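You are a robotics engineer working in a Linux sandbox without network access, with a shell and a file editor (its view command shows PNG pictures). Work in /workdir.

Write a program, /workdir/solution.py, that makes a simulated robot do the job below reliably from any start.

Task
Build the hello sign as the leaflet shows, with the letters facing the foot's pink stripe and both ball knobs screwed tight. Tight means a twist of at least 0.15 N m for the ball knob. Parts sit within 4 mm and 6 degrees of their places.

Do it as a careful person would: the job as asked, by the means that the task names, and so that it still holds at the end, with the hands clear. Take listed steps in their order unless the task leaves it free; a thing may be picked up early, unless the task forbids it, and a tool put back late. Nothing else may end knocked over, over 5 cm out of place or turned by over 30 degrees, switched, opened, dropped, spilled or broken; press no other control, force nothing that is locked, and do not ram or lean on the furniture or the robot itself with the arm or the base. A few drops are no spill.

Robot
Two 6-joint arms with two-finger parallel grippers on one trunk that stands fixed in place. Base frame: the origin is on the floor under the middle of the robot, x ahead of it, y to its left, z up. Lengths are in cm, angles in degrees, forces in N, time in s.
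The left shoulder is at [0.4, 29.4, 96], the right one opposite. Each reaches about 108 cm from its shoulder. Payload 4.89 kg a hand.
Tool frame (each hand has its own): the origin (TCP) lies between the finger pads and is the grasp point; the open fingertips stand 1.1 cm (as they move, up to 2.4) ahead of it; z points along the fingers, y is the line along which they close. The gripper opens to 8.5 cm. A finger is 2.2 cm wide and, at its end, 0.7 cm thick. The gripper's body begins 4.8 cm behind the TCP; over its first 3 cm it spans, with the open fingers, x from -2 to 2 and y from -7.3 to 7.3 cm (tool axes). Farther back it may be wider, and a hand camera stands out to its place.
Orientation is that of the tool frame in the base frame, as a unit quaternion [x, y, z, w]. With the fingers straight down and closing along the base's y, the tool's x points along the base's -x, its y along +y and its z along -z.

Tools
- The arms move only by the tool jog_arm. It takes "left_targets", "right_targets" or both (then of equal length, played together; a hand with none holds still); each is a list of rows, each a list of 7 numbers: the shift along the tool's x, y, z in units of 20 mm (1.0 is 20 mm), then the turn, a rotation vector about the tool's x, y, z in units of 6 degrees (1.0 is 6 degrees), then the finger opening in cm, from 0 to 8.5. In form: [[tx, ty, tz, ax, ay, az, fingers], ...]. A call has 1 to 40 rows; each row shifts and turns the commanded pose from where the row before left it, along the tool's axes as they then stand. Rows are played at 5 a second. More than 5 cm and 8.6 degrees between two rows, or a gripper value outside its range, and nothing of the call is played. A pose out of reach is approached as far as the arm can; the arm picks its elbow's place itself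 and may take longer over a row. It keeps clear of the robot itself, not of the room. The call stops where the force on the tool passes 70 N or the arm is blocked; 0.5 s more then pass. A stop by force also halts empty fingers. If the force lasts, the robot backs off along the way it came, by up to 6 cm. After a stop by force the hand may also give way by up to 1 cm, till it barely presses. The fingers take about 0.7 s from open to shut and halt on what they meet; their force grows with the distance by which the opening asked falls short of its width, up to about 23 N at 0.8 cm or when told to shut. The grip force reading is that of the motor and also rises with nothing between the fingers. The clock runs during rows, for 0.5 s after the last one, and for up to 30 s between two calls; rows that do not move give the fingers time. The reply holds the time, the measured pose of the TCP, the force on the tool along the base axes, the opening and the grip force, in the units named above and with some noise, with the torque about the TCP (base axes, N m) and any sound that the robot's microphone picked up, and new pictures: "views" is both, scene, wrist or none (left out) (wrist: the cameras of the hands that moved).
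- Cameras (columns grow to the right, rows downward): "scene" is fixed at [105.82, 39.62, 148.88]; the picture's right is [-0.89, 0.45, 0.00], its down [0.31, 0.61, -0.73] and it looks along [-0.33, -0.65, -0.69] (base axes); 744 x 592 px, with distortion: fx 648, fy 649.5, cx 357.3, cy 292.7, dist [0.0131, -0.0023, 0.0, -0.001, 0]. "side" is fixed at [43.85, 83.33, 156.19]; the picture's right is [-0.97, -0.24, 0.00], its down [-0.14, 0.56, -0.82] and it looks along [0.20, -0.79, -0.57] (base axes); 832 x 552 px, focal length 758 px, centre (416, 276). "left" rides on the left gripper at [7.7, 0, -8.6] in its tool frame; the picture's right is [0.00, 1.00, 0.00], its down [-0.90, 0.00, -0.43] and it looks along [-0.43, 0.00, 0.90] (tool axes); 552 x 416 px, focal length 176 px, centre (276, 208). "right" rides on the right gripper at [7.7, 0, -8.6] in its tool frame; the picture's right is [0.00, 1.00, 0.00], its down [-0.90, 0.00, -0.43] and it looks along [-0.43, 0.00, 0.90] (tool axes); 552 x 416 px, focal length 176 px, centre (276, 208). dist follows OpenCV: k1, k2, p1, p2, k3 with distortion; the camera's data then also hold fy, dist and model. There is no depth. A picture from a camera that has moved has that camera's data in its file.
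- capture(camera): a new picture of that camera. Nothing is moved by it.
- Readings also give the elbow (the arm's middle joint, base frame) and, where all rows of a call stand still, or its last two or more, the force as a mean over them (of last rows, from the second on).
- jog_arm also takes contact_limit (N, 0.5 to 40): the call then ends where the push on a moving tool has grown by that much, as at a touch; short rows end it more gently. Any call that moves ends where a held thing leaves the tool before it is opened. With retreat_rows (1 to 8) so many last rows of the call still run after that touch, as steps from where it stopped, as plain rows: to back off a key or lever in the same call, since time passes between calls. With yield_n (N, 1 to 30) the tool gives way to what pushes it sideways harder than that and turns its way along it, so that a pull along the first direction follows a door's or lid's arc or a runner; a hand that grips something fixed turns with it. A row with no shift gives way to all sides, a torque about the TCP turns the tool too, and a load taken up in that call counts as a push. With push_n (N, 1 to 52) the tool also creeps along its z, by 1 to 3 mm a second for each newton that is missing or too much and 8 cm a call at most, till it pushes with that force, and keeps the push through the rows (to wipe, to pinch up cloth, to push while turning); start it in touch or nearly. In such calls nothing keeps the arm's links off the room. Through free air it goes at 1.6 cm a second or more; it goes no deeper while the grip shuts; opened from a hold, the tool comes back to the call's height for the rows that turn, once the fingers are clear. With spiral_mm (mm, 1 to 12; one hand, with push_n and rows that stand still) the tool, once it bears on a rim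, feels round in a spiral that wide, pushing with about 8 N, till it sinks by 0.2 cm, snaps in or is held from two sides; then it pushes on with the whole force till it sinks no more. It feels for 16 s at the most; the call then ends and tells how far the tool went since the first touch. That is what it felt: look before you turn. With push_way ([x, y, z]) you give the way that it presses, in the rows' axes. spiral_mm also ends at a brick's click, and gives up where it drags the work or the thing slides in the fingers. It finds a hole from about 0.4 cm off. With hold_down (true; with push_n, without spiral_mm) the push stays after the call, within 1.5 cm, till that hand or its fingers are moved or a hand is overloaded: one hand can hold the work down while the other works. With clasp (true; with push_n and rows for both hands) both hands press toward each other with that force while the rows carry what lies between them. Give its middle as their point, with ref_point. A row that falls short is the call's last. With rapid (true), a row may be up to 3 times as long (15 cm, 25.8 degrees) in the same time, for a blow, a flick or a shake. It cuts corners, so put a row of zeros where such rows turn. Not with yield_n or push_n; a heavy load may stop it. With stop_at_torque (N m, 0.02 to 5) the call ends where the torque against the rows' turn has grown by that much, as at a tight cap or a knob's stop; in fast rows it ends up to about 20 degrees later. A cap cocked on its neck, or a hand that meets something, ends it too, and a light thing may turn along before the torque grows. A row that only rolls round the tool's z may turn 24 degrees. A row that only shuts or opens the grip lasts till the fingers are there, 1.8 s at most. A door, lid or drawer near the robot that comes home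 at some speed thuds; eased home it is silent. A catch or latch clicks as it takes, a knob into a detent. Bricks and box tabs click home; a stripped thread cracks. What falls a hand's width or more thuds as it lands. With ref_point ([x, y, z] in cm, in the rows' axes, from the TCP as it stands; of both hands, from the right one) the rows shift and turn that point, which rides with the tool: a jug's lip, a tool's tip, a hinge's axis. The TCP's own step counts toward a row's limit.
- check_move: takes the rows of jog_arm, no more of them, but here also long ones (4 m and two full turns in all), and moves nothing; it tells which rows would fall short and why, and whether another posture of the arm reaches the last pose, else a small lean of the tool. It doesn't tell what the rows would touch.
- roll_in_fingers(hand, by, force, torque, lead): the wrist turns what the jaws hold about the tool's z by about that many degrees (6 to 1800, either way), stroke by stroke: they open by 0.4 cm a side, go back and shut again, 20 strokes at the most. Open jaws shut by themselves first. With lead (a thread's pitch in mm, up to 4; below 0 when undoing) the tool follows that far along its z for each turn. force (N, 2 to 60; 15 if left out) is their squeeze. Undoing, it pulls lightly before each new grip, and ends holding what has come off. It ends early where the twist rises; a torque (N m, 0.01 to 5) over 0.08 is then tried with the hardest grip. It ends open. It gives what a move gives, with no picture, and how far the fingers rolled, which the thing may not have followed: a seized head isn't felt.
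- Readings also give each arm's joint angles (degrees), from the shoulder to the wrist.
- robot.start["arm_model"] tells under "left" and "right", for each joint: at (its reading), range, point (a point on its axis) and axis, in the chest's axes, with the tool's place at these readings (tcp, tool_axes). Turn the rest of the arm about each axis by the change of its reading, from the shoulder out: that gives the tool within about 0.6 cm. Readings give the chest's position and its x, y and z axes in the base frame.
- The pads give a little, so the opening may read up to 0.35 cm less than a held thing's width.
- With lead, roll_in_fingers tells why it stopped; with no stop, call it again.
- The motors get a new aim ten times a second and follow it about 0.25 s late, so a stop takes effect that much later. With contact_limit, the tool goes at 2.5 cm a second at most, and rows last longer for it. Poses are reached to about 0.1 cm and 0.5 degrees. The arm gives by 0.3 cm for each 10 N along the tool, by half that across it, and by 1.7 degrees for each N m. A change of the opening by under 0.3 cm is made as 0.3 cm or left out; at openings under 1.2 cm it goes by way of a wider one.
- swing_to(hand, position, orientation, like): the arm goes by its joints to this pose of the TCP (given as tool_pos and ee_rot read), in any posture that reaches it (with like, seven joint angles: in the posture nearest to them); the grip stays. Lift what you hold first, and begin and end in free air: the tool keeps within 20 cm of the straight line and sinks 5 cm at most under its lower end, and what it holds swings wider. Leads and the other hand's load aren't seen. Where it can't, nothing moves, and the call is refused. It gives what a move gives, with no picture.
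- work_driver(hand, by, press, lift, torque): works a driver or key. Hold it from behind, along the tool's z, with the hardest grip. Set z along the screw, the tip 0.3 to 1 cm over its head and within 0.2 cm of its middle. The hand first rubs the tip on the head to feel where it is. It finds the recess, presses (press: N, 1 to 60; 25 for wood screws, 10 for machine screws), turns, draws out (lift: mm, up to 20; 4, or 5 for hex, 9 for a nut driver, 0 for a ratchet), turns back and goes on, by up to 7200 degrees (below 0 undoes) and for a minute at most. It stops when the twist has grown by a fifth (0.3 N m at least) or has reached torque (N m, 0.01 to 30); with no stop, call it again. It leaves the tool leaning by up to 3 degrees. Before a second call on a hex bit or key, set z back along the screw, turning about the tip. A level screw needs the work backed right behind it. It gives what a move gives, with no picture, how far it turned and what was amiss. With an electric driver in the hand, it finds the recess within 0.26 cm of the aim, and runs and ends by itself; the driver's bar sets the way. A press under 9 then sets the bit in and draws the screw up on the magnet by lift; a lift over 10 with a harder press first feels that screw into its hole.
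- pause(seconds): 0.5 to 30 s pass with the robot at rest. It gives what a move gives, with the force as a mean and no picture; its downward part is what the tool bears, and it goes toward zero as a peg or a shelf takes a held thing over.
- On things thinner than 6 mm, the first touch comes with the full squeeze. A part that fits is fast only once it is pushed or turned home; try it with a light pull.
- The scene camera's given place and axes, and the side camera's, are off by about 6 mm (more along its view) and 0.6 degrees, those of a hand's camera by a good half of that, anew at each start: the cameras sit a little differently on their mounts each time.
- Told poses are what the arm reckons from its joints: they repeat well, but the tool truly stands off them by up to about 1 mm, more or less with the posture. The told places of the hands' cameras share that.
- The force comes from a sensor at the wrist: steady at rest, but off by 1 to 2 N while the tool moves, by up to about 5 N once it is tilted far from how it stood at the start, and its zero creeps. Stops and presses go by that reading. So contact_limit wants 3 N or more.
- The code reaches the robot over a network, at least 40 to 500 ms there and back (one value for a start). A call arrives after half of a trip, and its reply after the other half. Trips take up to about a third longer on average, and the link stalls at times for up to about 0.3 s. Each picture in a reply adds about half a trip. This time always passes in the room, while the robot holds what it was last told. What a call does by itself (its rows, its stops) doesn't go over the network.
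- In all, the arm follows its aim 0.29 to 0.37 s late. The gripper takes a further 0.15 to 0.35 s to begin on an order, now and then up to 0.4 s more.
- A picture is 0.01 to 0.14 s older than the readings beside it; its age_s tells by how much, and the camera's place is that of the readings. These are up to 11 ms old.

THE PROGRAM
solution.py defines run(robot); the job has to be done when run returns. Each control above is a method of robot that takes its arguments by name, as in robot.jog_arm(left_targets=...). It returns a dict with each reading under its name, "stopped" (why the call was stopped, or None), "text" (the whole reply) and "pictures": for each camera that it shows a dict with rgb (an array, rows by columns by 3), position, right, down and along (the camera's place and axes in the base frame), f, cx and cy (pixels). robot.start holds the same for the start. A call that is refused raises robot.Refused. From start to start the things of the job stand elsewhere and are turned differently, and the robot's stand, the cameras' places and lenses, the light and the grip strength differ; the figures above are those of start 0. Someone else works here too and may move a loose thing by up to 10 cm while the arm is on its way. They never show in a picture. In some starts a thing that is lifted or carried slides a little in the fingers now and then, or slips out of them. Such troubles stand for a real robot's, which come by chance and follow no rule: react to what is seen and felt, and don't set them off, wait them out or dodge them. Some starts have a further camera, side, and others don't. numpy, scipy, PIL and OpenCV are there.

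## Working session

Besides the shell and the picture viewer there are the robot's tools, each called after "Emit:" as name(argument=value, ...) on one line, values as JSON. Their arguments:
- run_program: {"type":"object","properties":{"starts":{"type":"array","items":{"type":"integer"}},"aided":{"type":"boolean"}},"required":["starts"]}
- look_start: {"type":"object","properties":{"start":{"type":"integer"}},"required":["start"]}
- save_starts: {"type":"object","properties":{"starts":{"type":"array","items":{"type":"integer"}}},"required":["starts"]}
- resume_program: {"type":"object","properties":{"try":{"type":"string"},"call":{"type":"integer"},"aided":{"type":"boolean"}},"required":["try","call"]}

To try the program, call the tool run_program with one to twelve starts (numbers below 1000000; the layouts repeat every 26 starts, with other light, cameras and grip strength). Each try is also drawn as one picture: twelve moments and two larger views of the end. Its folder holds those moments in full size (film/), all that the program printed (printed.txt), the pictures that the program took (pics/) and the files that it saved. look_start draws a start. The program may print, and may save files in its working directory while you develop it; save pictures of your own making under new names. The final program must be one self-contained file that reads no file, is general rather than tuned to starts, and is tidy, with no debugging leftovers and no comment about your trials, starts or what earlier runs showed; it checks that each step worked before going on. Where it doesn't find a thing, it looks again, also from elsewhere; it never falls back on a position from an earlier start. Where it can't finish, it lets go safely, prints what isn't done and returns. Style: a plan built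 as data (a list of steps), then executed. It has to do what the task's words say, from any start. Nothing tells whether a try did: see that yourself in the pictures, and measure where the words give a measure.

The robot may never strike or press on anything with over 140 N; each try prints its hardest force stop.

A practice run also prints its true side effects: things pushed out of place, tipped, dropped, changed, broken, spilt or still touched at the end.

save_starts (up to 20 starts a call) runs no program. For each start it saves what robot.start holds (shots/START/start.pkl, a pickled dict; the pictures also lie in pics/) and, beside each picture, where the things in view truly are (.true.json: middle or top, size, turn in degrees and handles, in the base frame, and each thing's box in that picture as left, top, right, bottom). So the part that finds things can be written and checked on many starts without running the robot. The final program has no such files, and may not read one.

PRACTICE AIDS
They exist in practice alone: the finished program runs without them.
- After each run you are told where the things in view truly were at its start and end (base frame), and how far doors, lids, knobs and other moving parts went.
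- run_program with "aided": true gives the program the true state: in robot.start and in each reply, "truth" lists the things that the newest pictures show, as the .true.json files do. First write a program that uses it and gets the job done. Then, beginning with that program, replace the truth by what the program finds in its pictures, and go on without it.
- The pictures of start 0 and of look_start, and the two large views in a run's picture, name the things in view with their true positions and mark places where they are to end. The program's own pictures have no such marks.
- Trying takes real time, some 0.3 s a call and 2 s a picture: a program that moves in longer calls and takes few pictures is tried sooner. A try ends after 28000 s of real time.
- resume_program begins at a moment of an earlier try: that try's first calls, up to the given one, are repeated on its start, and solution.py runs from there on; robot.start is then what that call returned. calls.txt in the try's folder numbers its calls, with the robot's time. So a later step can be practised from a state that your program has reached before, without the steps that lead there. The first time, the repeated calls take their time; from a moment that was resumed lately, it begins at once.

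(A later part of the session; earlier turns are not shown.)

Emit:
run_program(starts=[1047,1048,1049,1050,1051,1052,1053,1054,1055,1056])

```text
start 1047: the program ran to its end; ended at 1544 s after 602 calls; force stops 0; side effects: none; picture: runs/057_start1047/film.png
truly, at the start (base frame, cm): sign foot middle [88.9, -27.8, 76.0], turned 92.0 degrees; grooved post middle [97.4, -19.8, 75.2], turned -174.0 degrees; grooved post middle [99.6, -48.8, 75.2], turned -2.0 degrees; letter tile middle [70.8, 4.5, 75.9], turned 55.0 degrees; letter tile middle [76.1, -29.7, 75.9], turned 47.0 degrees; letter tile middle [69.9, -14.5, 75.9], turned 175.0 degrees; letter tile middle [76.7, -20.9, 75.9], turned -106.0 degrees; letter tile middle [84.4, 0.6, 75.9], turned 147.0 degrees; top rail middle [90.1, -48.5, 74.6], turned 52.0 degrees; heart topper middle [73.7, -59.5, 78.3], turned -81.0 degrees; wooden tulip middle [73.0, -53.9, 82.3], turned -81.0 degrees; wooden tulip middle [71.0, -43.0, 79.8], turned -81.0 degrees; wooden tulip middle [71.9, -48.6, 81.1], turned -81.0 degrees; ball knob middle [85.5, -61.8, 75.3], turned 30.0 degrees; ball knob middle [92.8, -57.4, 75.3], turned 176.0 degrees; tulip block middle [72.4, -51.4, 75.6], turned -81.0 degrees
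truly, at the end (base frame, cm): sign foot middle [87.9, -27.8, 76.0], turned 92.0 degrees; grooved post middle [87.8, -23.9, 87.0], turned -88.0 degrees; grooved post middle [88.0, -31.8, 87.0], turned 92.0 degrees; letter tile middle [88.0, -27.8, 79.9], turned 92.0 degrees; letter tile middle [88.0, -27.8, 83.7], turned 92.0 degrees; letter tile middle [88.0, -27.8, 87.5], turned 92.0 degrees; letter tile middle [88.0, -27.8, 91.3], turned 92.0 degrees; letter tile middle [88.0, -27.8, 95.1], turned 92.0 degrees; top rail middle [87.9, -27.8, 97.7], turned -87.0 degrees; heart topper middle [88.0, -27.8, 99.5], turned 92.0 degrees; wooden tulip middle [85.9, -36.0, 82.3], turned -9.0 degrees; wooden tulip middle [90.3, -35.6, 79.8], turned 119.0 degrees; wooden tulip middle [87.6, -19.7, 81.1], turned -32.0 degrees; ball knob middle [88.1, -32.1, 99.9], turned 153.0 degrees; ball knob middle [87.7, -23.5, 99.9], turned 171.0 degrees

start 1048: the program ran to its end; ended at 2139 s after 893 calls; force stops 0; side effects: none; picture: runs/057_start1048/film.png
truly, at the start (base frame, cm): sign foot middle [79.6, -13.4, 76.0], turned 177.0 degrees; grooved post middle [100.5, -3.1, 75.2], turned -180.0 degrees; grooved post middle [96.6, -31.4, 75.2], turned -9.0 degrees; letter tile middle [75.0, -28.2, 75.9], turned -150.0 degrees; letter tile middle [89.6, 11.1, 75.9], turned 142.0 degrees; letter tile middle [93.8, -5.1, 75.9], turned -153.0 degrees; letter tile middle [68.5, 0.9, 74.7], turned 103.0 degrees; letter tile middle [105.9, -7.4, 75.9], turned 98.0 degrees; top rail middle [92.5, -53.6, 74.6], turned -1.0 degrees; heart topper middle [75.5, -53.0, 78.3], turned -87.0 degrees; wooden tulip middle [75.4, -47.4, 82.3], turned -87.0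 degrees; wooden tulip middle [74.7, -36.4, 79.8], turned -87.0 degrees; wooden tulip middle [74.9, -42.0, 81.1], turned -87.0 degrees; ball knob middle [67.0, -37.8, 75.3], turned 171.0 degrees; ball knob middle [87.2, -39.4, 75.3], turned 157.0 degrees
truly, at the end (base frame, cm): sign foot middle [78.5, -13.6, 76.0], turned 167.0 degrees; grooved post middle [82.4, -14.5, 87.0], turned 166.0 degrees; grooved post middle [74.7, -12.7, 87.0], turned -14.0 degrees; letter tile middle [78.5, -13.5, 79.9], turned 167.0 degrees; letter tile middle [78.6, -13.5, 87.5], turned 167.0 degrees; letter tile middle [78.5, -13.5, 83.7], turned 167.0 degrees; letter tile middle [78.6, -13.5, 91.3], turned 167.0 degrees; letter tile middle [78.6, -13.5, 95.1], turned 167.0 degrees; top rail middle [78.5, -13.6, 97.7], turned -12.0 degrees; heart topper middle [78.5, -13.6, 99.5], turned 166.0 degrees; wooden tulip middle [85.9, -17.6, 82.3], turned 84.0 degrees; wooden tulip middle [86.6, -13.3, 79.8], turned 150.0 degrees; wooden tulip middle [70.6, -11.7, 81.1], turned 59.0 degrees; ball knob middle [82.7, -14.5, 99.9], turned 102.0 degrees; ball knob middle [74.4, -12.6, 99.9], turned -83.0 degrees
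Trouble while trying to slide in the letter H: the letter H is not in the fingers as it should be.
Trouble while trying to screw on the right knob: the knob does not find its way in.
Trouble while trying to plug in the heart: the heart does not go home.

start 1049: the program ran to its end; ended at 1592 s after 589 calls; force stops 0; side effects: none; picture: runs/057_start1049/film.png
truly, at the start (base frame, cm): sign foot middle [71.7, -21.6, 76.0], turned -131.0 degrees; grooved post middle [87.6, -5.7, 75.2], turned -176.0 degrees; grooved post middle [89.8, -45.5, 75.2], turned 4.0 degrees; letter tile middle [82.9, 8.5, 75.9], turned 84.0 degrees; letter tile middle [58.8, -1.5, 75.9], turned -123.0 degrees; letter tile middle [96.4, -5.9, 75.9], turned 30.0 degrees; letter tile middle [67.8, -4.0, 76.9], turned -90.0 degrees; letter tile middle [79.8, -3.0, 76.9], turned -178.0 degrees; top rail middle [75.7, -55.7, 74.6], turned 8.0 degrees; heart topper middle [63.6, -55.4, 78.3], turned -90.0 degrees; wooden tulip middle [63.8, -49.7, 82.3], turned -90.0 degrees; wooden tulip middle [63.7, -38.7, 79.8], turned -90.0 degrees; wooden tulip middle [63.6, -44.3, 81.1], turned -90.0 degrees; ball knob middle [56.3, -47.7, 75.2], turned -13.0 degrees; ball knob middle [73.9, -36.4, 75.3], turned 151.0 degrees; tile holder middle [72.5, -4.0, 75.1], turned -90.0 degrees
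truly, at the end (base frame, cm): sign foot middle [71.7, -21.6, 76.0], turned -131.0 degrees; grooved post middle [74.3, -18.6, 87.0], turned -132.0 degrees; grooved post middle [69.1, -24.7, 87.0], turned 47.0 degrees; letter tile middle [71.6, -21.5, 79.9], turned -131.0 degrees; letter tile middle [71.6, -21.6, 87.5], turned -131.0 degrees; letter tile middle [71.6, -21.6, 83.7], turned -131.0 degrees; letter tile middle [71.6, -21.6, 91.3], turned -131.0 degrees; letter tile middle [71.6, -21.6, 95.1], turned -130.0 degrees; top rail middle [71.8, -21.7, 97.7], turned -131.0 degrees; heart topper middle [71.7, -21.7, 99.5], turned 49.0 degrees; wooden tulip middle [78.6, -17.0, 82.3], turned 112.0 degrees; wooden tulip middle [75.2, -14.4, 79.8], turned -135.0 degrees; wooden tulip middle [66.6, -27.7, 81.1], turned 92.0 degrees; ball knob middle [68.8, -24.9, 99.9], turned -57.0 degrees; ball knob middle [74.6, -18.4, 99.9], turned 78.0 degrees

start 1050: the program ran to its end; ended at 1778 s after 722 calls; force stops 0; side effects: none; picture: runs/057_start1050/film.png
truly, at the start (base frame, cm): sign foot middle [85.1, -32.5, 76.0], turned -89.0 degrees; grooved post middle [103.1, -10.2, 75.2], turned 176.0 degrees; grooved post middle [102.0, -39.3, 75.2], turned 9.0 degrees; letter tile middle [95.7, -7.8, 74.7], turned -104.0 degrees; letter tile middle [70.3, -19.3, 75.9], turned -77.0 degrees; letter tile middle [93.5, -19.2, 75.9], turned -170.0 degrees; letter tile middle [90.9, 9.0, 75.9], turned -158.0 degrees; letter tile middle [77.0, -19.9, 75.9], turned -96.0 degrees; top rail middle [94.4, -43.4, 74.6], turned 93.0 degrees; heart topper middle [70.2, -55.2, 78.3], turned -89.0 degrees; wooden tulip middle [70.2, -49.5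, 82.3], turned -89.0 degrees; wooden tulip middle [69.7, -38.5, 79.8], turned -89.0 degrees; wooden tulip middle [69.8, -44.1, 81.1], turned -89.0 degrees; ball knob middle [85.6, -60.0, 75.3], turned -157.0 degrees; ball knob middle [80.0, -49.7, 75.3], turned -55.0 degrees; tulip block middle [70.0, -47.0, 75.6], turned -89.0 degrees
truly, at the end (base frame, cm): sign foot middle [85.1, -32.5, 76.0], turned -89.0 degrees; grooved post middle [85.0, -28.5, 87.0], turned -89.0 degrees; grooved post middle [85.2, -36.5, 87.0], turned 90.0 degrees; letter tile middle [85.1, -32.5, 79.9], turned 91.0 degrees; letter tile middle [85.0, -32.5, 87.5], turned -89.0 degrees; letter tile middle [85.0, -32.5, 83.7], turned -89.0 degrees; letter tile middle [85.0, -32.5, 91.3], turned -89.0 degrees; letter tile middle [85.0, -32.5, 95.1], turned -89.0 degrees; top rail middle [85.2, -32.5, 97.7], turned -88.0 degrees; heart topper middle [85.2, -32.5, 99.5], turned 92.0 degrees; wooden tulip middle [87.2, -24.6, 82.3], turned -14.0 degrees; wooden tulip middle [82.9, -24.8, 79.8], turned -62.0 degrees; wooden tulip middle [85.3, -40.5, 81.0], turned -59.0 degrees; ball knob middle [85.2, -36.8, 99.9], turned 145.0 degrees; ball knob middle [85.0, -28.2, 99.9], turned -177.0 degrees

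start 1051: the program ran to its end; ended at 1569 s after 619 calls; force stops 0; side effects: none; picture: runs/057_start1051/film.png
truly, at the start (base frame, cm): sign foot middle [76.5, -30.0, 76.0], turned -90.0 degrees; grooved post middle [92.3, -13.1, 75.2], turned -178.0 degrees; grooved post middle [90.3, -50.1, 75.2], turned -4.0 degrees; letter tile middle [63.1, -20.0, 75.9], turned -60.0 degrees; letter tile middle [66.2, -31.6, 75.9], turned 135.0 degrees; letter tile middle [77.4, -16.8, 75.9], turned -179.0 degrees; letter tile middle [59.3, -29.7, 75.9], turned -77.0 degrees; letter tile middle [82.8, -7.5, 76.9], turned -116.0 degrees; top rail middle [75.7, -52.1, 74.6], turned 16.0 degrees; heart topper middle [64.8, -57.0, 78.3], turned -77.0 degrees; wooden tulip middle [63.7, -51.4, 82.3], turned -77.0 degrees; wooden tulip middle [60.9, -40.8, 79.8], turned -77.0 degrees; wooden tulip middle [62.2, -46.3, 81.1], turned -77.0 degrees; ball knob middle [85.0, -37.9, 75.3], turned -52.0 degrees; ball knob middle [89.7, -30.2, 75.3], turned 42.0 degrees; tile holder middle [75.0, -6.2, 75.1], turned -86.0 degrees
truly, at the end (base frame, cm): sign foot middle [76.5, -30.0, 76.0], turned -90.0 degrees; grooved post middle [76.5, -26.1, 87.0], turned -91.0 degrees; grooved post middle [76.5, -34.0, 87.0], turned 88.0 degrees; letter tile middle [76.4, -30.0, 79.9], turned -90.0 degrees; letter tile middle [76.4, -30.0, 87.5], turned -90.0 degrees; letter tile middle [76.4, -30.1, 83.7], turned -90.0 degrees; letter tile middle [76.4, -30.0, 91.3], turned -90.0 degrees; letter tile middle [76.4, -30.0, 95.1], turned -90.0 degrees; top rail middle [76.5, -30.1, 97.7], turned 91.0 degrees; heart topper middle [76.5, -30.1, 99.5], turned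 90.0 degrees; wooden tulip middle [78.7, -21.9, 82.3], turned -79.0 degrees; wooden tulip middle [74.4, -22.2, 79.8], turned -58.0 degrees; wooden tulip middle [76.4, -38.1, 81.1], turned 110.0 degrees; ball knob middle [76.5, -25.7, 99.9], turned -106.0 degrees; ball knob middle [76.5, -34.4, 99.9], turned 158.0 degrees
Trouble while trying to slide in the letter O: the letter O does not go home.
Trouble while trying to slide in the letter L: the letter L does not go home.

start 1052: the program ran to its end; ended at 1600 s after 574 calls; force stops 0; side effects: none; picture: runs/057_start1052/film.png
truly, at the start (base frame, cm): sign foot middle [68.5, -16.3, 76.0], turned 46.0 degrees; grooved post middle [93.2, 1.1, 75.2], turned -172.0 degrees; grooved post middle [92.9, -28.5, 75.2], turned 2.0 degrees; letter tile middle [78.5, 11.6, 75.9], turned 105.0 degrees; letter tile middle [82.8, -18.9, 75.9], turned -94.0 degrees; letter tile middle [86.7, 12.3, 75.9], turned 80.0 degrees; letter tile middle [59.7, 1.4, 75.9], turned -70.0 degrees; letter tile middle [65.1, 11.2, 75.9], turned 3.0 degrees; top rail middle [79.4, -38.0, 74.6], turned 33.0 degrees; heart topper middle [68.7, -53.4, 78.3], turned -85.0 degrees; wooden tulip middle [68.3, -47.7, 82.3], turned -85.0 degrees; wooden tulip middle [67.1, -36.8, 79.8], turned -85.0 degrees; wooden tulip middle [67.6, -42.4, 81.1], turned -85.0 degrees; ball knob middle [91.1, -51.1, 75.3], turned 144.0 degrees; ball knob middle [60.3, -48.0, 75.3], turned -88.0 degrees; tulip block middle [67.9, -45.2, 75.6], turned -85.0 degrees
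truly, at the end (base frame, cm): sign foot middle [68.5, -16.3, 76.0], turned 46.0 degrees; grooved post middle [65.7, -19.2, 87.0], turned 44.0 degrees; grooved post middle [71.3, -13.5, 87.0], turned -136.0 degrees; letter tile middle [68.6, -16.3, 79.9], turned 46.0 degrees; letter tile middle [68.6, -16.4, 87.5], turned 46.0 degrees; letter tile middle [68.6, -16.4, 83.7], turned 46.0 degrees; letter tile middle [68.6, -16.4, 91.3], turned 46.0 degrees; letter tile middle [68.6, -16.4, 95.1], turned 46.0 degrees; top rail middle [68.5, -16.4, 97.7], turned 47.0 degrees; heart topper middle [68.6, -16.4, 99.5], turned 46.0 degrees; wooden tulip middle [61.4, -20.6, 82.3], turned 106.0 degrees; wooden tulip middle [64.5, -23.3, 79.8], turned 137.0 degrees; wooden tulip middle [74.2, -10.6, 81.1], turned 112.0 degrees; ball knob middle [71.5, -13.2, 99.9], turned 148.0 degrees; ball knob middle [65.5, -19.4, 99.9], turned -149.0 degrees

start 1053: the program ran to its end; ended at 1432 s after 554 calls; force stops 0; side effects: none; picture: runs/057_start1053/film.png
truly, at the start (base frame, cm): sign foot middle [76.3, -29.4, 76.0], turned -73.0 degrees; grooved post middle [89.2, -10.9, 75.2], turned -175.0 degrees; grooved post middle [88.5, -39.9, 75.2], turned -5.0 degrees; letter tile middle [81.5, -13.2, 75.9], turned -105.0 degrees; letter tile middle [60.3, -13.8, 75.9], turned -88.0 degrees; letter tile middle [62.2, -30.5, 75.9], turned -143.0 degrees; letter tile middle [78.9, 7.1, 75.9], turned -169.0 degrees; letter tile middle [97.4, -8.8, 75.9], turned -75.0 degrees; top rail middle [73.5, -57.3, 74.6], turned 21.0 degrees; heart topper middle [60.9, -54.4, 78.3], turned -93.0 degrees; wooden tulip middle [61.4, -48.7, 82.3], turned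 -93.0 degrees; wooden tulip middle [61.9, -37.7, 79.8], turned -93.0 degrees; wooden tulip middle [61.5, -43.3, 81.1], turned -93.0 degrees; ball knob middle [82.8, -45.1, 75.3], turned 92.0 degrees; ball knob middle [65.4, -19.1, 75.3], turned 152.0 degrees; hexagon bead middle [66.5, 25.2, 76.3], turned -90.0 degrees
truly, at the end (base frame, cm): sign foot middle [76.3, -29.4, 76.0], turned -73.0 degrees; grooved post middle [77.5, -33.2, 87.0], turned 106.0 degrees; grooved post middle [75.2, -25.6, 87.0], turned -75.0 degrees; letter tile middle [76.2, -29.4, 79.9], turned -74.0 degrees; letter tile middle [76.2, -29.4, 87.5], turned -73.0 degrees; letter tile middle [76.3, -29.4, 83.7], turned -73.0 degrees; letter tile middle [76.2, -29.4, 91.3], turned -73.0 degrees; letter tile middle [76.2, -29.4, 95.1], turned -73.0 degrees; top rail middle [76.3, -29.4, 97.7], turned 107.0 degrees; heart topper middle [76.3, -29.4, 99.5], turned 107.0 degrees; wooden tulip middle [76.1, -21.2, 82.3], turned -58.0 degrees; wooden tulip middle [72.1, -22.5, 79.8], turned -3.0 degrees; wooden tulip middle [78.5, -37.0, 81.1], turned -39.0 degrees; ball knob middle [75.1, -25.3, 99.9], turned -178.0 degrees; ball knob middle [77.6, -33.5, 99.9], turned -71.0 degrees

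start 1054: the program ran to its end; ended at 2074 s after 768 calls; force stops 0; side effects: none; picture: runs/057_start1054/film.png
truly, at the start (base frame, cm): sign foot middle [78.4, -16.4, 76.0], turned -3.0 degrees; grooved post middle [101.1, -6.7, 75.2], turned -176.0 degrees; grooved post middle [99.4, -34.7, 75.2], turned -2.0 degrees; letter tile middle [78.7, -25.7, 75.9], turned -8.0 degrees; letter tile middle [84.1, -5.9, 75.9], turned 98.0 degrees; letter tile middle [72.7, 14.3, 75.9], turned -94.0 degrees; letter tile middle [83.3, 11.7, 75.9], turned 144.0 degrees; letter tile middle [96.4, 0.9, 74.7], turned 95.0 degrees; top rail middle [91.2, -34.5, 74.6], turned 70.0 degrees; heart topper middle [74.7, -52.2, 78.3], turned -83.0 degrees; wooden tulip middle [74.2, -46.6, 82.3], turned -83.0 degrees; wooden tulip middle [72.6, -35.7, 79.8], turned -83.0 degrees; wooden tulip middle [73.3, -41.3, 81.1], turned -83.0 degrees; ball knob middle [86.4, -24.5, 75.3], turned 50.0 degrees; ball knob middle [81.5, -42.8, 75.3], turned 21.0 degrees; tulip block middle [73.7, -44.1, 75.6], turned -83.0 degrees
truly, at the end (base frame, cm): sign foot middle [78.4, -16.4, 76.0], turned -3.0 degrees; grooved post middle [82.3, -16.6, 87.0], turned 176.0 degrees; grooved post middle [74.4, -16.3, 87.0], turned -4.0 degrees; letter tile middle [78.4, -16.5, 79.9], turned -3.0 degrees; letter tile middle [78.4, -16.5, 87.5], turned -2.0 degrees; letter tile middle [78.4, -16.5, 83.7], turned -3.0 degrees; letter tile middle [78.4, -16.5, 91.3], turned -2.0 degrees; letter tile middle [78.4, -16.5, 95.1], turned 178.0 degrees; top rail middle [78.3, -16.5, 97.7], turned -3.0 degrees; heart topper middle [78.3, -16.5, 99.5], turned -2.0 degrees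; wooden tulip middle [70.4, -14.0, 82.3], turned -33.0 degrees; wooden tulip middle [70.5, -18.2, 79.8], turned 103.0 degrees; wooden tulip middle [86.5, -16.9, 81.1], turned 105.0 degrees; ball knob middle [74.1, -16.3, 99.9], turned -156.0 degrees; ball knob middle [82.7, -16.6, 99.9], turned -66.0 degrees
Trouble while trying to slide in the letter L: the letter L is not in the fingers as it should be.
Trouble while trying to slide in the letter L: the letter L is not in the fingers as it should be.
Trouble while trying to slide in the letter H: the letter H is not in the fingers as it should be.

start 1055: the program ran to its end; ended at 1530 s after 638 calls; force stops 0; side effects: none; picture: runs/057_start1055/film.png
truly, at the start (base frame, cm): sign foot middle [79.5, -22.4, 76.0], turned -107.0 degrees; grooved post middle [90.5, -9.5, 75.2], turned 173.0 degrees; grooved post middle [92.0, -39.2, 75.2], turned -9.0 degrees; letter tile middle [63.0, -26.1, 75.9], turned -84.0 degrees; letter tile middle [66.4, -18.1, 75.9], turned -144.0 degrees; letter tile middle [102.1, -7.3, 75.9], turned 167.0 degrees; letter tile middle [66.9, 10.9, 75.9], turned -36.0 degrees; letter tile middle [59.1, -8.1, 74.7], turned 81.0 degrees; top rail middle [75.3, -47.3, 74.6], turned -33.0 degrees; heart topper middle [60.3, -53.3, 78.3], turned -95.0 degrees; wooden tulip middle [61.0, -47.7, 82.3], turned -95.0 degrees; wooden tulip middle [61.8, -36.7, 79.8], turned -95.0 degrees; wooden tulip middle [61.2, -42.3, 81.1], turned -95.0 degrees; ball knob middle [73.8, -39.0, 75.3], turned -94.0 degrees; ball knob middle [67.6, -28.1, 75.3], turned 162.0 degrees; tulip block middle [61.0, -45.2, 75.6], turned -95.0 degrees
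truly, at the end (base frame, cm): sign foot middle [79.5, -22.4, 76.0], turned -107.0 degrees; grooved post middle [80.6, -18.6, 87.0], turned -108.0 degrees; grooved post middle [78.3, -26.2, 87.0], turned 72.0 degrees; letter tile middle [79.4, -22.3, 79.9], turned -106.0 degrees; letter tile middle [79.4, -22.4, 87.5], turned -106.0 degrees; letter tile middle [79.4, -22.4, 83.7], turned -106.0 degrees; letter tile middle [79.4, -22.4, 91.3], turned -106.0 degrees; letter tile middle [79.4, -22.4, 95.1], turned -106.0 degrees; top rail middle [79.5, -22.5, 97.7], turned -106.0 degrees; heart topper middle [79.5, -22.5, 99.5], turned -106.0 degrees; wooden tulip middle [83.8, -15.4, 82.3], turned -108.0 degrees; wooden tulip middle [79.7, -14.3, 79.8], turned -64.0 degrees; wooden tulip middle [77.1, -30.0, 81.0], turned 101.0 degrees; ball knob middle [80.7, -18.2, 99.9], turned 143.0 degrees; ball knob middle [78.2, -26.5, 99.9], turned 23.0 degrees
Trouble while trying to slide in the letter L: stopped in row 9 (right hand): the held thing left the tool; the commanded pose is now the measured one.

start 1056: the program ran to its end; ended at 1840 s after 726 calls; force stops 0; side effects: none; picture: runs/057_start1056/film.png
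truly, at the start (base frame, cm): sign foot middle [76.2, -15.8, 76.0], turned -31.0 degrees; grooved post middle [91.0, -5.1, 75.2], turned 178.0 degrees; grooved post middle [91.4, -35.6, 75.2], turned 2.0 degrees; letter tile middle [86.8, 9.3, 75.9], turned -85.0 degrees; letter tile middle [58.3, -4.7, 75.9], turned -126.0 degrees; letter tile middle [99.5, -5.3, 75.9], turned 119.0 degrees; letter tile middle [74.6, 14.1, 75.9], turned -179.0 degrees; letter tile middle [86.8, 1.7, 74.7], turned -81.0 degrees; top rail middle [80.0, -33.7, 74.6], turned 45.0 degrees; heart topper middle [66.1, -50.9, 78.3], turned -74.0 degrees; wooden tulip middle [64.7, -45.4, 82.3], turned -74.0 degrees; wooden tulip middle [61.4, -34.9, 79.8], turned -74.0 degrees; wooden tulip middle [62.9, -40.3, 81.1], turned -74.0 degrees; ball knob middle [60.1, -17.5, 75.2], turned -88.0 degrees; ball knob middle [74.0, -50.0, 75.3], turned 45.0 degrees; tulip block middle [63.8, -43.1, 75.6], turned -74.0 degrees
truly, at the end (base frame, cm): sign foot middle [76.2, -15.8, 76.0], turned -31.0 degrees; grooved post middle [79.6, -17.8, 87.0], turned 149.0 degrees; grooved post middle [72.8, -13.7, 87.0], turned -32.0 degrees; letter tile middle [76.1, -15.8, 79.9], turned -31.0 degrees; letter tile middle [76.1, -15.8, 87.5], turned -31.0 degrees; letter tile middle [76.2, -15.8, 83.7], turned -31.0 degrees; letter tile middle [76.1, -15.8, 91.3], turned -31.0 degrees; letter tile middle [76.1, -15.8, 95.1], turned 149.0 degrees; top rail middle [76.2, -15.8, 97.7], turned -31.0 degrees; heart topper middle [76.2, -15.8, 99.5], turned 150.0 degrees; wooden tulip middle [70.4, -9.9, 82.3], turned 29.0 degrees; wooden tulip middle [68.4, -13.6, 79.8], turned 48.0 degrees; wooden tulip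 middle [83.1, -19.9, 81.1], turned -176.0 degrees; ball knob middle [79.9, -18.0, 99.9], turned 90.0 degrees; ball knob middle [72.5, -13.5, 99.9], turned 7.0 degrees
Trouble while trying to slide in the letter H: the letter H is not in the fingers as it should be.
Trouble while trying to slide in the letter H: the letter H is not in the fingers as it should be.
```

```bash
cd /workdir && md5sum solution.py v/final_D.py && cat ends2.py && echo ---- && cat ends3.py && for d in runs/057_start*; do echo "== $d"; ls $d | tr '\n' ' '; echo; cat $d/printed.txt; done
```

```text
9d4184af0d9ec4eb034e76559b56df6b  solution.py
9d4184af0d9ec4eb034e76559b56df6b  v/final_D.py
exec(open('lib.py').read())
# ends2.py RUN start:x,y,yaw ... : best front picture of each finished sign from pics/
ims=[]
for a in sys.argv[2:]:
    s,r=a.split(':');x,y,yaw=map(float,r.split(','));d=f'runs/{int(sys.argv[1]):03d}_start{s}'
    F=shift(x,y,74)@turn(Z,yaw);p=carry(F,[(0,0,14)])[0];pts=carry(F,[(0,-1,z) for z in (5,9,13,17,21)]+[(0,-4,2)])
    fs=sorted(glob.glob(d+'/pics/*.json'),key=lambda f:int(f.split('/')[-1].split('_')[0]));best=[]
    for f in fs[-42:]:
        J=json.load(open(f));J={**J,**J.get('camera',{})} if isinstance(J.get('camera'),dict) else J
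        J['rgb']=cv2.imread(f[:-5]+'.png')[...,::-1];v=View(J,Camera((1,)*6),NOTHING);v.n=f.split('/')[-1][:-5]
        e=v.frame[:3,3]-p;face=-unit(e)@F[:3,1];px,_,ok=v.project(pts)
        best.append((ok.sum()*face*(1 if 'scene' in f or (px[:,1]<290).all() else .5),v))
    for w,v in sorted(best,key=lambda b:-b[0])[:1]:
        im=crop(v,p,17,380)[0];cv2.putText(im,s,(300,14),0,.5,(0,255,0),1);ims.append(im)
sh.save('a',sh.grid(ims,4))
----
exec(open('lib.py').read())
# ends3.py RUN start:x,y,yaw ... : the sign in the film's last frame
ims=[]
for a in sys.argv[2:]:
    s,r=a.split(':');x,y,yaw=map(float,r.split(','));d=f'runs/{int(sys.argv[1]):03d}_start{s}'
    F=shift(x,y,74)@turn(Z,yaw);p=carry(F,[(0,0,14)])[0]
    J=json.load(open(glob.glob(d+'/pics/*scene.json')[0]));im=cv2.imread(sorted(glob.glob(d+'/film/*.png'))[-1])[...,::-1]
    w=cv2.imread(glob.glob(d+'/pics/*scene.png')[0]).shape;J['rgb']=cv2.resize(im,w[1::-1]);v=View(J,Camera((1,)*6),NOTHING)
    v.n=s+(' stripe side' if (v.frame[:3,3]-p)@F[:3,1]<0 else ' back');ims.append(crop(v,p,18,350)[0])
sh.save('a',sh.grid(ims,4))
== runs/057_start1047
calls.txt film film.png pics printed.txt solution.py 
== runs/057_start1048
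calls.txt film film.png pics printed.txt solution.py 
Trouble while trying to slide in the letter H: the letter H is not in the fingers as it should be.
Trouble while trying to screw on the right knob: the knob does not find its way in.
Trouble while trying to plug in the heart: the heart does not go home.
== runs/057_start1049
calls.txt film film.png pics printed.txt solution.py 
== runs/057_start1050
calls.txt film film.png pics printed.txt solution.py 
== runs/057_start1051
calls.txt film film.png pics printed.txt solution.py 
Trouble while trying to slide in the letter O: the letter O does not go home.
Trouble while trying to slide in the letter L: the letter L does not go home.
== runs/057_start1052
calls.txt film film.png pics printed.txt solution.py 
== runs/057_start1053
calls.txt film film.png pics printed.txt solution.py 
== runs/057_start1054
calls.txt film film.png pics printed.txt solution.py 
Trouble while trying to slide in the letter L: the letter L is not in the fingers as it should be.
Trouble while trying to slide in the letter L: the letter L is not in the fingers as it should be.
Trouble while trying to slide in the letter H: the letter H is not in the fingers as it should be.
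== runs/057_start1055
calls.txt film film.png pics printed.txt solution.py 
Trouble while trying to slide in the letter L: stopped in row 9 (right hand): the held thing left the tool; the commanded pose is now the measured one.
== runs/057_start1056
calls.txt film film.png pics printed.txt solution.py 
Trouble while trying to slide in the letter H: the letter H is not in the fingers as it should be.
Trouble while trying to slide in the letter H: the letter H is not in the fingers as it should be.
```

```bash
cd /workdir && A="1047:87.9,-27.8,92 1048:78.5,-13.6,167 1049:71.7,-21.6,-131 1050:85.1,-32.5,-89 1051:76.5,-30,-90 1052:68.5,-16.3,46 1053:76.3,-29.4,-73 1054:78.4,-16.4,-3 1055:79.5,-22.4,-107 1056:76.2,-15.8,-31"; python ends2.py 57 $A && cp v/a.png v/end57_2.png; python ends3.py 57 $A && cp v/a.png v/end57_3.png; ls -la v/end57*
```

```text
-rw-r--r-- 1 agent agent 1452415 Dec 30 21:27 v/end57_2.png
-rw-r--r-- 1 agent agent 1532644 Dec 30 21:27 v/end57_3.png
```

View /workdir/v/end57_2.png

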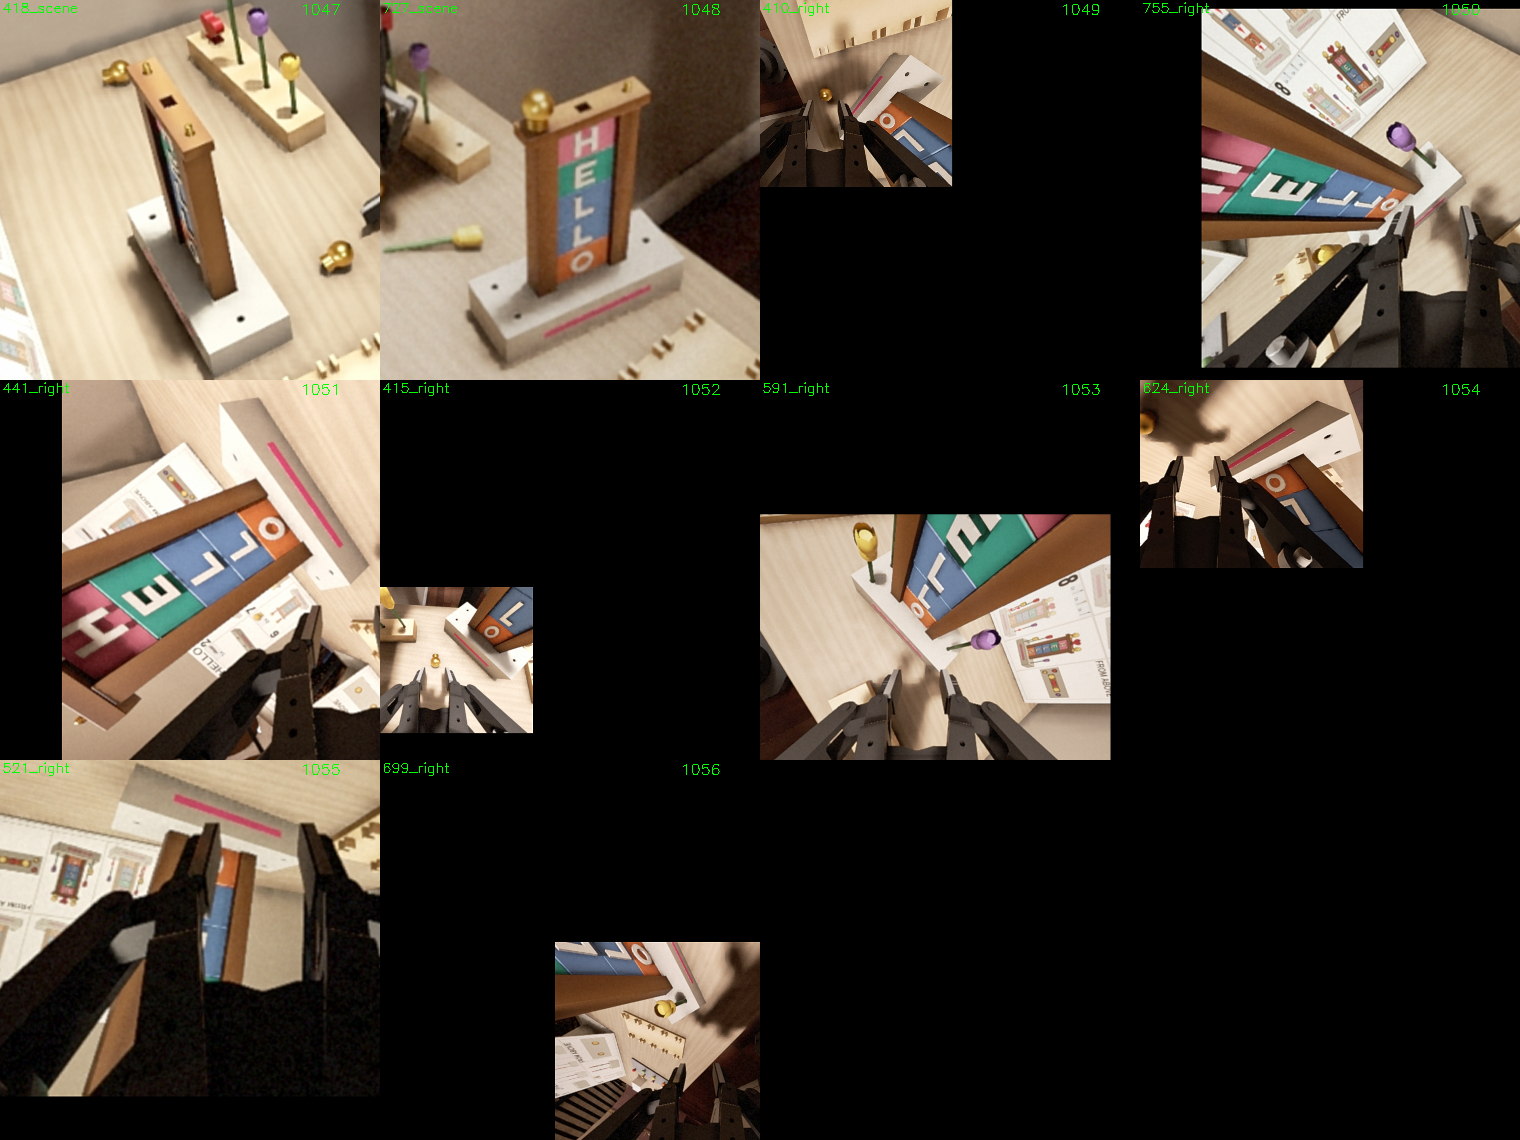

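View /workdir/v/end57_3.png

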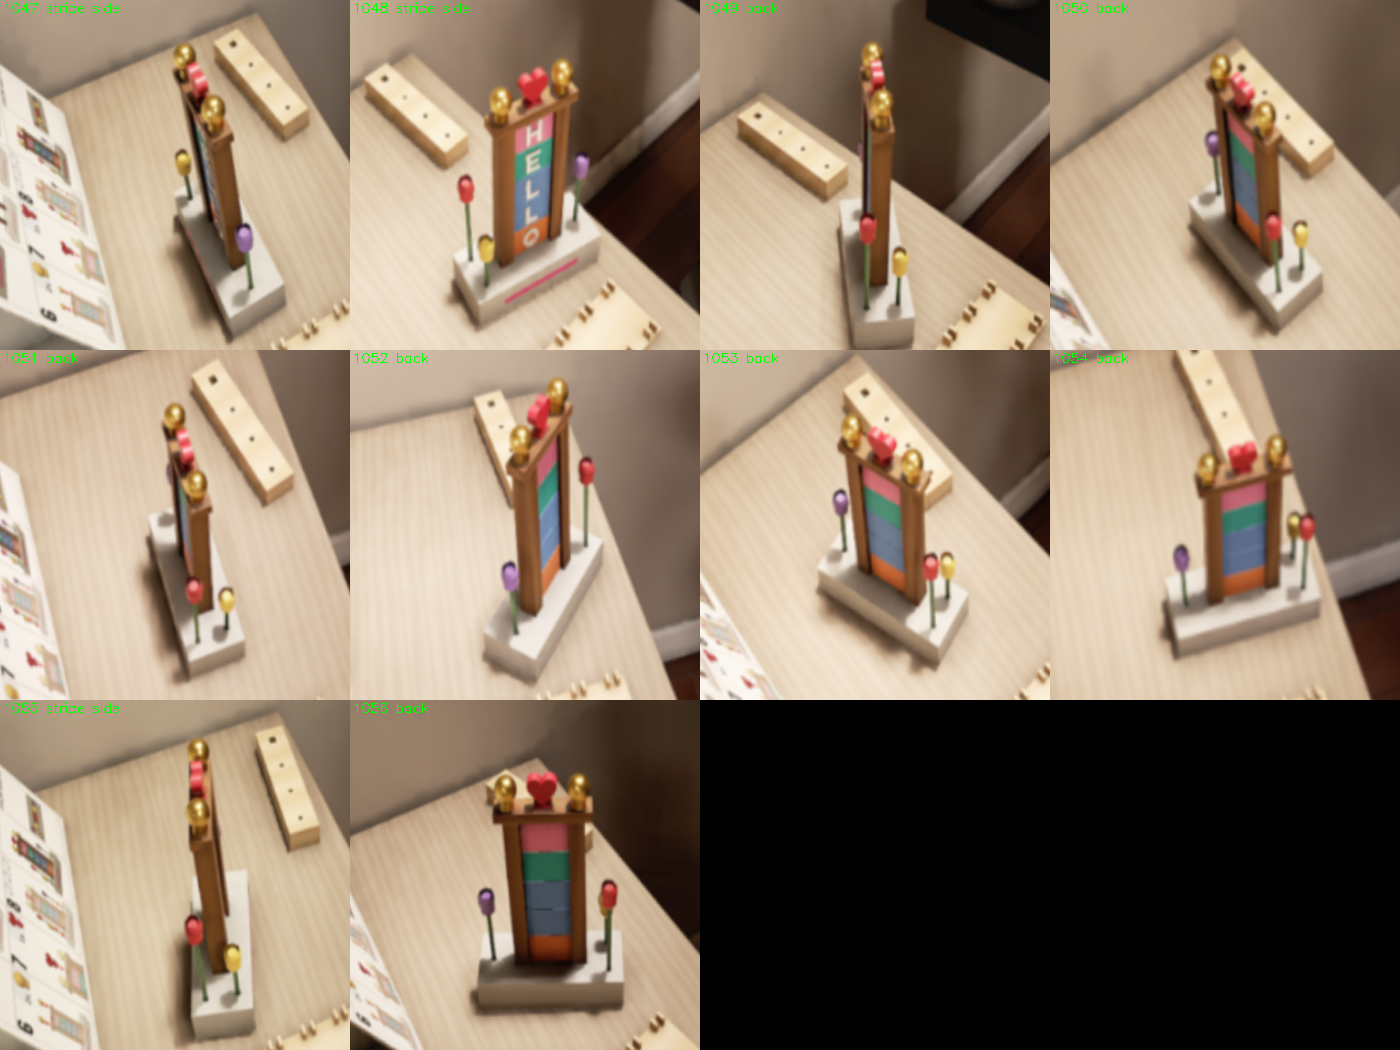

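```bash
cd /workdir && head -5 runs/057_start1048/calls.txt | cut -c1-300; for s in 1047 1048 1049 1050 1051 1052 1053 1054 1055 1056; do echo "== $s left-the-tool: $(grep -c 'left the tool' runs/057_start$s/calls.txt) thud: $(grep -ci thud runs/057_start$s/calls.txt)"; done; ls runs/057_start1048/pics | grep 'scene.png' | sort -n | tr '\n' ' '; echo; cat pc.py; grep -n "not in the fingers as it should be\|does not go home\|does not find its way in" solution.py
```

```text
1 4.4 s jog_arm
2 11.6 s capture
3 11.8 s capture
4 19.1 s capture
5 26.7 s capture
== 1047 left-the-tool: 0 thud: 0
== 1048 left-the-tool: 0 thud: 0
== 1049 left-the-tool: 0 thud: 0
== 1050 left-the-tool: 0 thud: 0
== 1051 left-the-tool: 0 thud: 0
== 1052 left-the-tool: 0 thud: 0
== 1053 left-the-tool: 0 thud: 0
== 1054 left-the-tool: 0 thud: 0
== 1055 left-the-tool: 0 thud: 0
== 1056 left-the-tool: 0 thud: 0
000_scene.png 004_scene.png 013_scene.png 022_scene.png 028_scene.png 092_scene.png 112_scene.png 131_scene.png 146_scene.png 161_scene.png 171_scene.png 183_scene.png 194_scene.png 199_scene.png 216_scene.png 224_scene.png 238_scene.png 248_scene.png 270_scene.png 280_scene.png 296_scene.png 312_scene.png 321_scene.png 338_scene.png 355_scene.png 365_scene.png 388_scene.png 393_scene.png 408_scene.png 421_scene.png 425_scene.png 435_scene.png 440_scene.png 456_scene.png 474_scene.png 484_scene.png 504_scene.png 509_scene.png 524_scene.png 533_scene.png 547_scene.png 562_scene.png 569_scene.png 579_scene.png 599_scene.png 614_scene.png 622_scene.png 632_scene.png 645_scene.png 658_scene.png 727_scene.png 737_scene.png 756_scene.png 776_scene.png 782_scene.png 797_scene.png 802_scene.png 811_scene.png 832_scene.png 837_scene.png 847_scene.png 862_scene.png 872_scene.png 887_scene.png 897_scene.png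 910_scene.png 922_scene.png 
exec(open('lib.py').read())
# pc.py RUN_startN x y z r n0 n1 [cam]: crops from pics/
run,r=sys.argv[1],float(sys.argv[5]);p=np.array(list(map(float,sys.argv[2:5])));a,b=int(sys.argv[6]),int(sys.argv[7]);cam=(sys.argv[8:]or[''])[0];ims=[]
for f in sorted(glob.glob(f'runs/{run}/pics/*{cam}.json'),key=lambda f:int(f.split('/')[-1].split('_')[0])):
    n=int(f.split('/')[-1].split('_')[0])
    if a<=n<=b:
        J=json.load(open(f));J['rgb']=cv2.imread(f[:-5]+'.png')[...,::-1];v=View(J,Camera((1,)*6),NOTHING);v.n=f.split('/')[-1][:-5]
        if v.project(p[None])[2][0] and ('scene' in f or np.linalg.norm(v.frame[:3,3]-p)<26):ims.append(crop(v,p,r,380)[0])
print(len(ims));sh.save('a',sh.grid(ims[:12],4))
1553:            raise Trouble(f"the {part.kind.name} is not in the fingers as it should be")
2164:                raise Trouble(f"the {part.kind.name} does not go home")
2237:        raise Trouble(f"the {part.kind.name} does not find its way in")
```

View /workdir/runs/057_start1048/film.png

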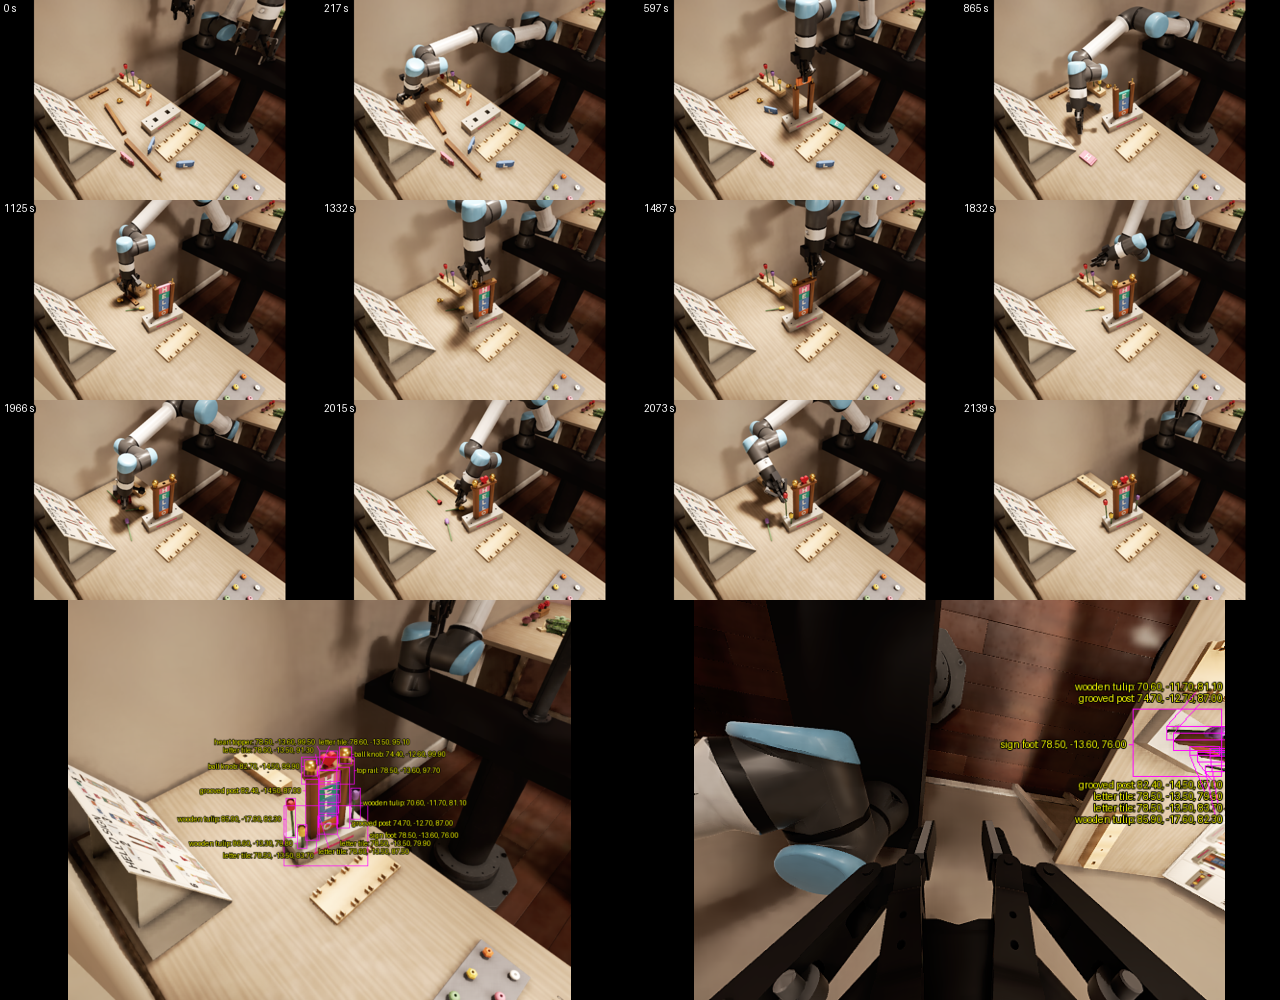

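```bash
cd /workdir && python pc.py 057_start1048 85 -30 78 32 435 569 scene && cp v/a.png v/c1048.png; python pc.py 057_start1051 76.5 -30 85 22 100 260 scene && cp v/a.png v/c1051.png; sed -n 1535,1556p solution.py; sed -n 2140,2170p solution.py; grep -n "^PLAN\|^STEPS\|def run" solution.py
```

```text
12
14
        room = self.planner.slack(postures, self.arm.gap, self.bench.obstacles(), enough=5)
        away = np.linalg.norm(self.arm.linkage.tool(postures)[:, :3, 3] - self.bench.place(*WORK_MIDDLE), axis=1)
        return any(self.go(postures[n]) for n in np.argsort(-10 * room - np.minimum(away, 70))[:3])

    def take(self, part, move, source, anyhow=False):
        """Goes straight in with open fingers and shuts them on a part. `anyhow` keeps hold of one that sits askew."""
        grasps = part.kind.grasps
        tool, width = source @ grasps.tools[move.grasp], grasps.widths[move.grasp]
        if self.arm.line(tool, contact_limit=8):
            raise Trouble(f"the fingers met something on the way to the {part.kind.name}")
        self.part, self.hold, self.width = part, inverse(tool) @ source, width
        part.pose, part.handled = source, True
        self.arm.grip(0, **({"yield_n": 10} if move.wider else {}))
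        self.width, off = self.arm.gap, abs(self.arm.gap - width)
        if off > (0.7 if part.kind is KNOB and not move.last else 0.27):
            if not anyhow or off > 0.3 * width:
                self.width = max(width, self.arm.gap)
                self.release()
            raise Trouble(f"the {part.kind.name} is not in the fingers as it should be")

    @property
    def holding(self):
        for drag in self.drags(errand, *over):
            part.pose = drag.target
            enough = not all_the_way or self.moves(errand)
            part.pose = frame
            if enough and self.mover.approach(drag.tool, 0):
                self.eyes.views, part.pose, part.sure = [], drag.target, False
                self.mover.drag(drag.tool, drag.stroke)
                return True
        return False

    def put(self, part, move):
        """Lets the held part down, onto the table or into its host, and lets go of it."""
        host, depth = move.stance.host, move.stance.rise - 1
        if host is None:
            if part.kind is POST and move.target[2, 2] > 0.9:
                self.sight_held(part)
            steady = part.kind not in (KNOB, HEART, *TULIPS)
            part.sure = self.mover.set_down(move.target) and steady and not part.guessed
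        else:
            target = inverse(host.pose) @ move.target
            self.enter(part, host, shift(z=depth) @ target, min(0.55 * depth, 0.8))
            if part.kind is KNOB:
                return self.screw(part, host.pose @ target)
            if self.mover.lower(shift(z=-0.1) @ host.pose @ target, 0.5, 5) > np.clip(depth - GUIDED, 0.4, 2):
                raise Trouble(f"the {part.kind.name} does not go home")
            part.pose = host.pose @ target
            self.mover.release()
        self.handling = None

    # ---- building parts in

2319:def run(robot):
```

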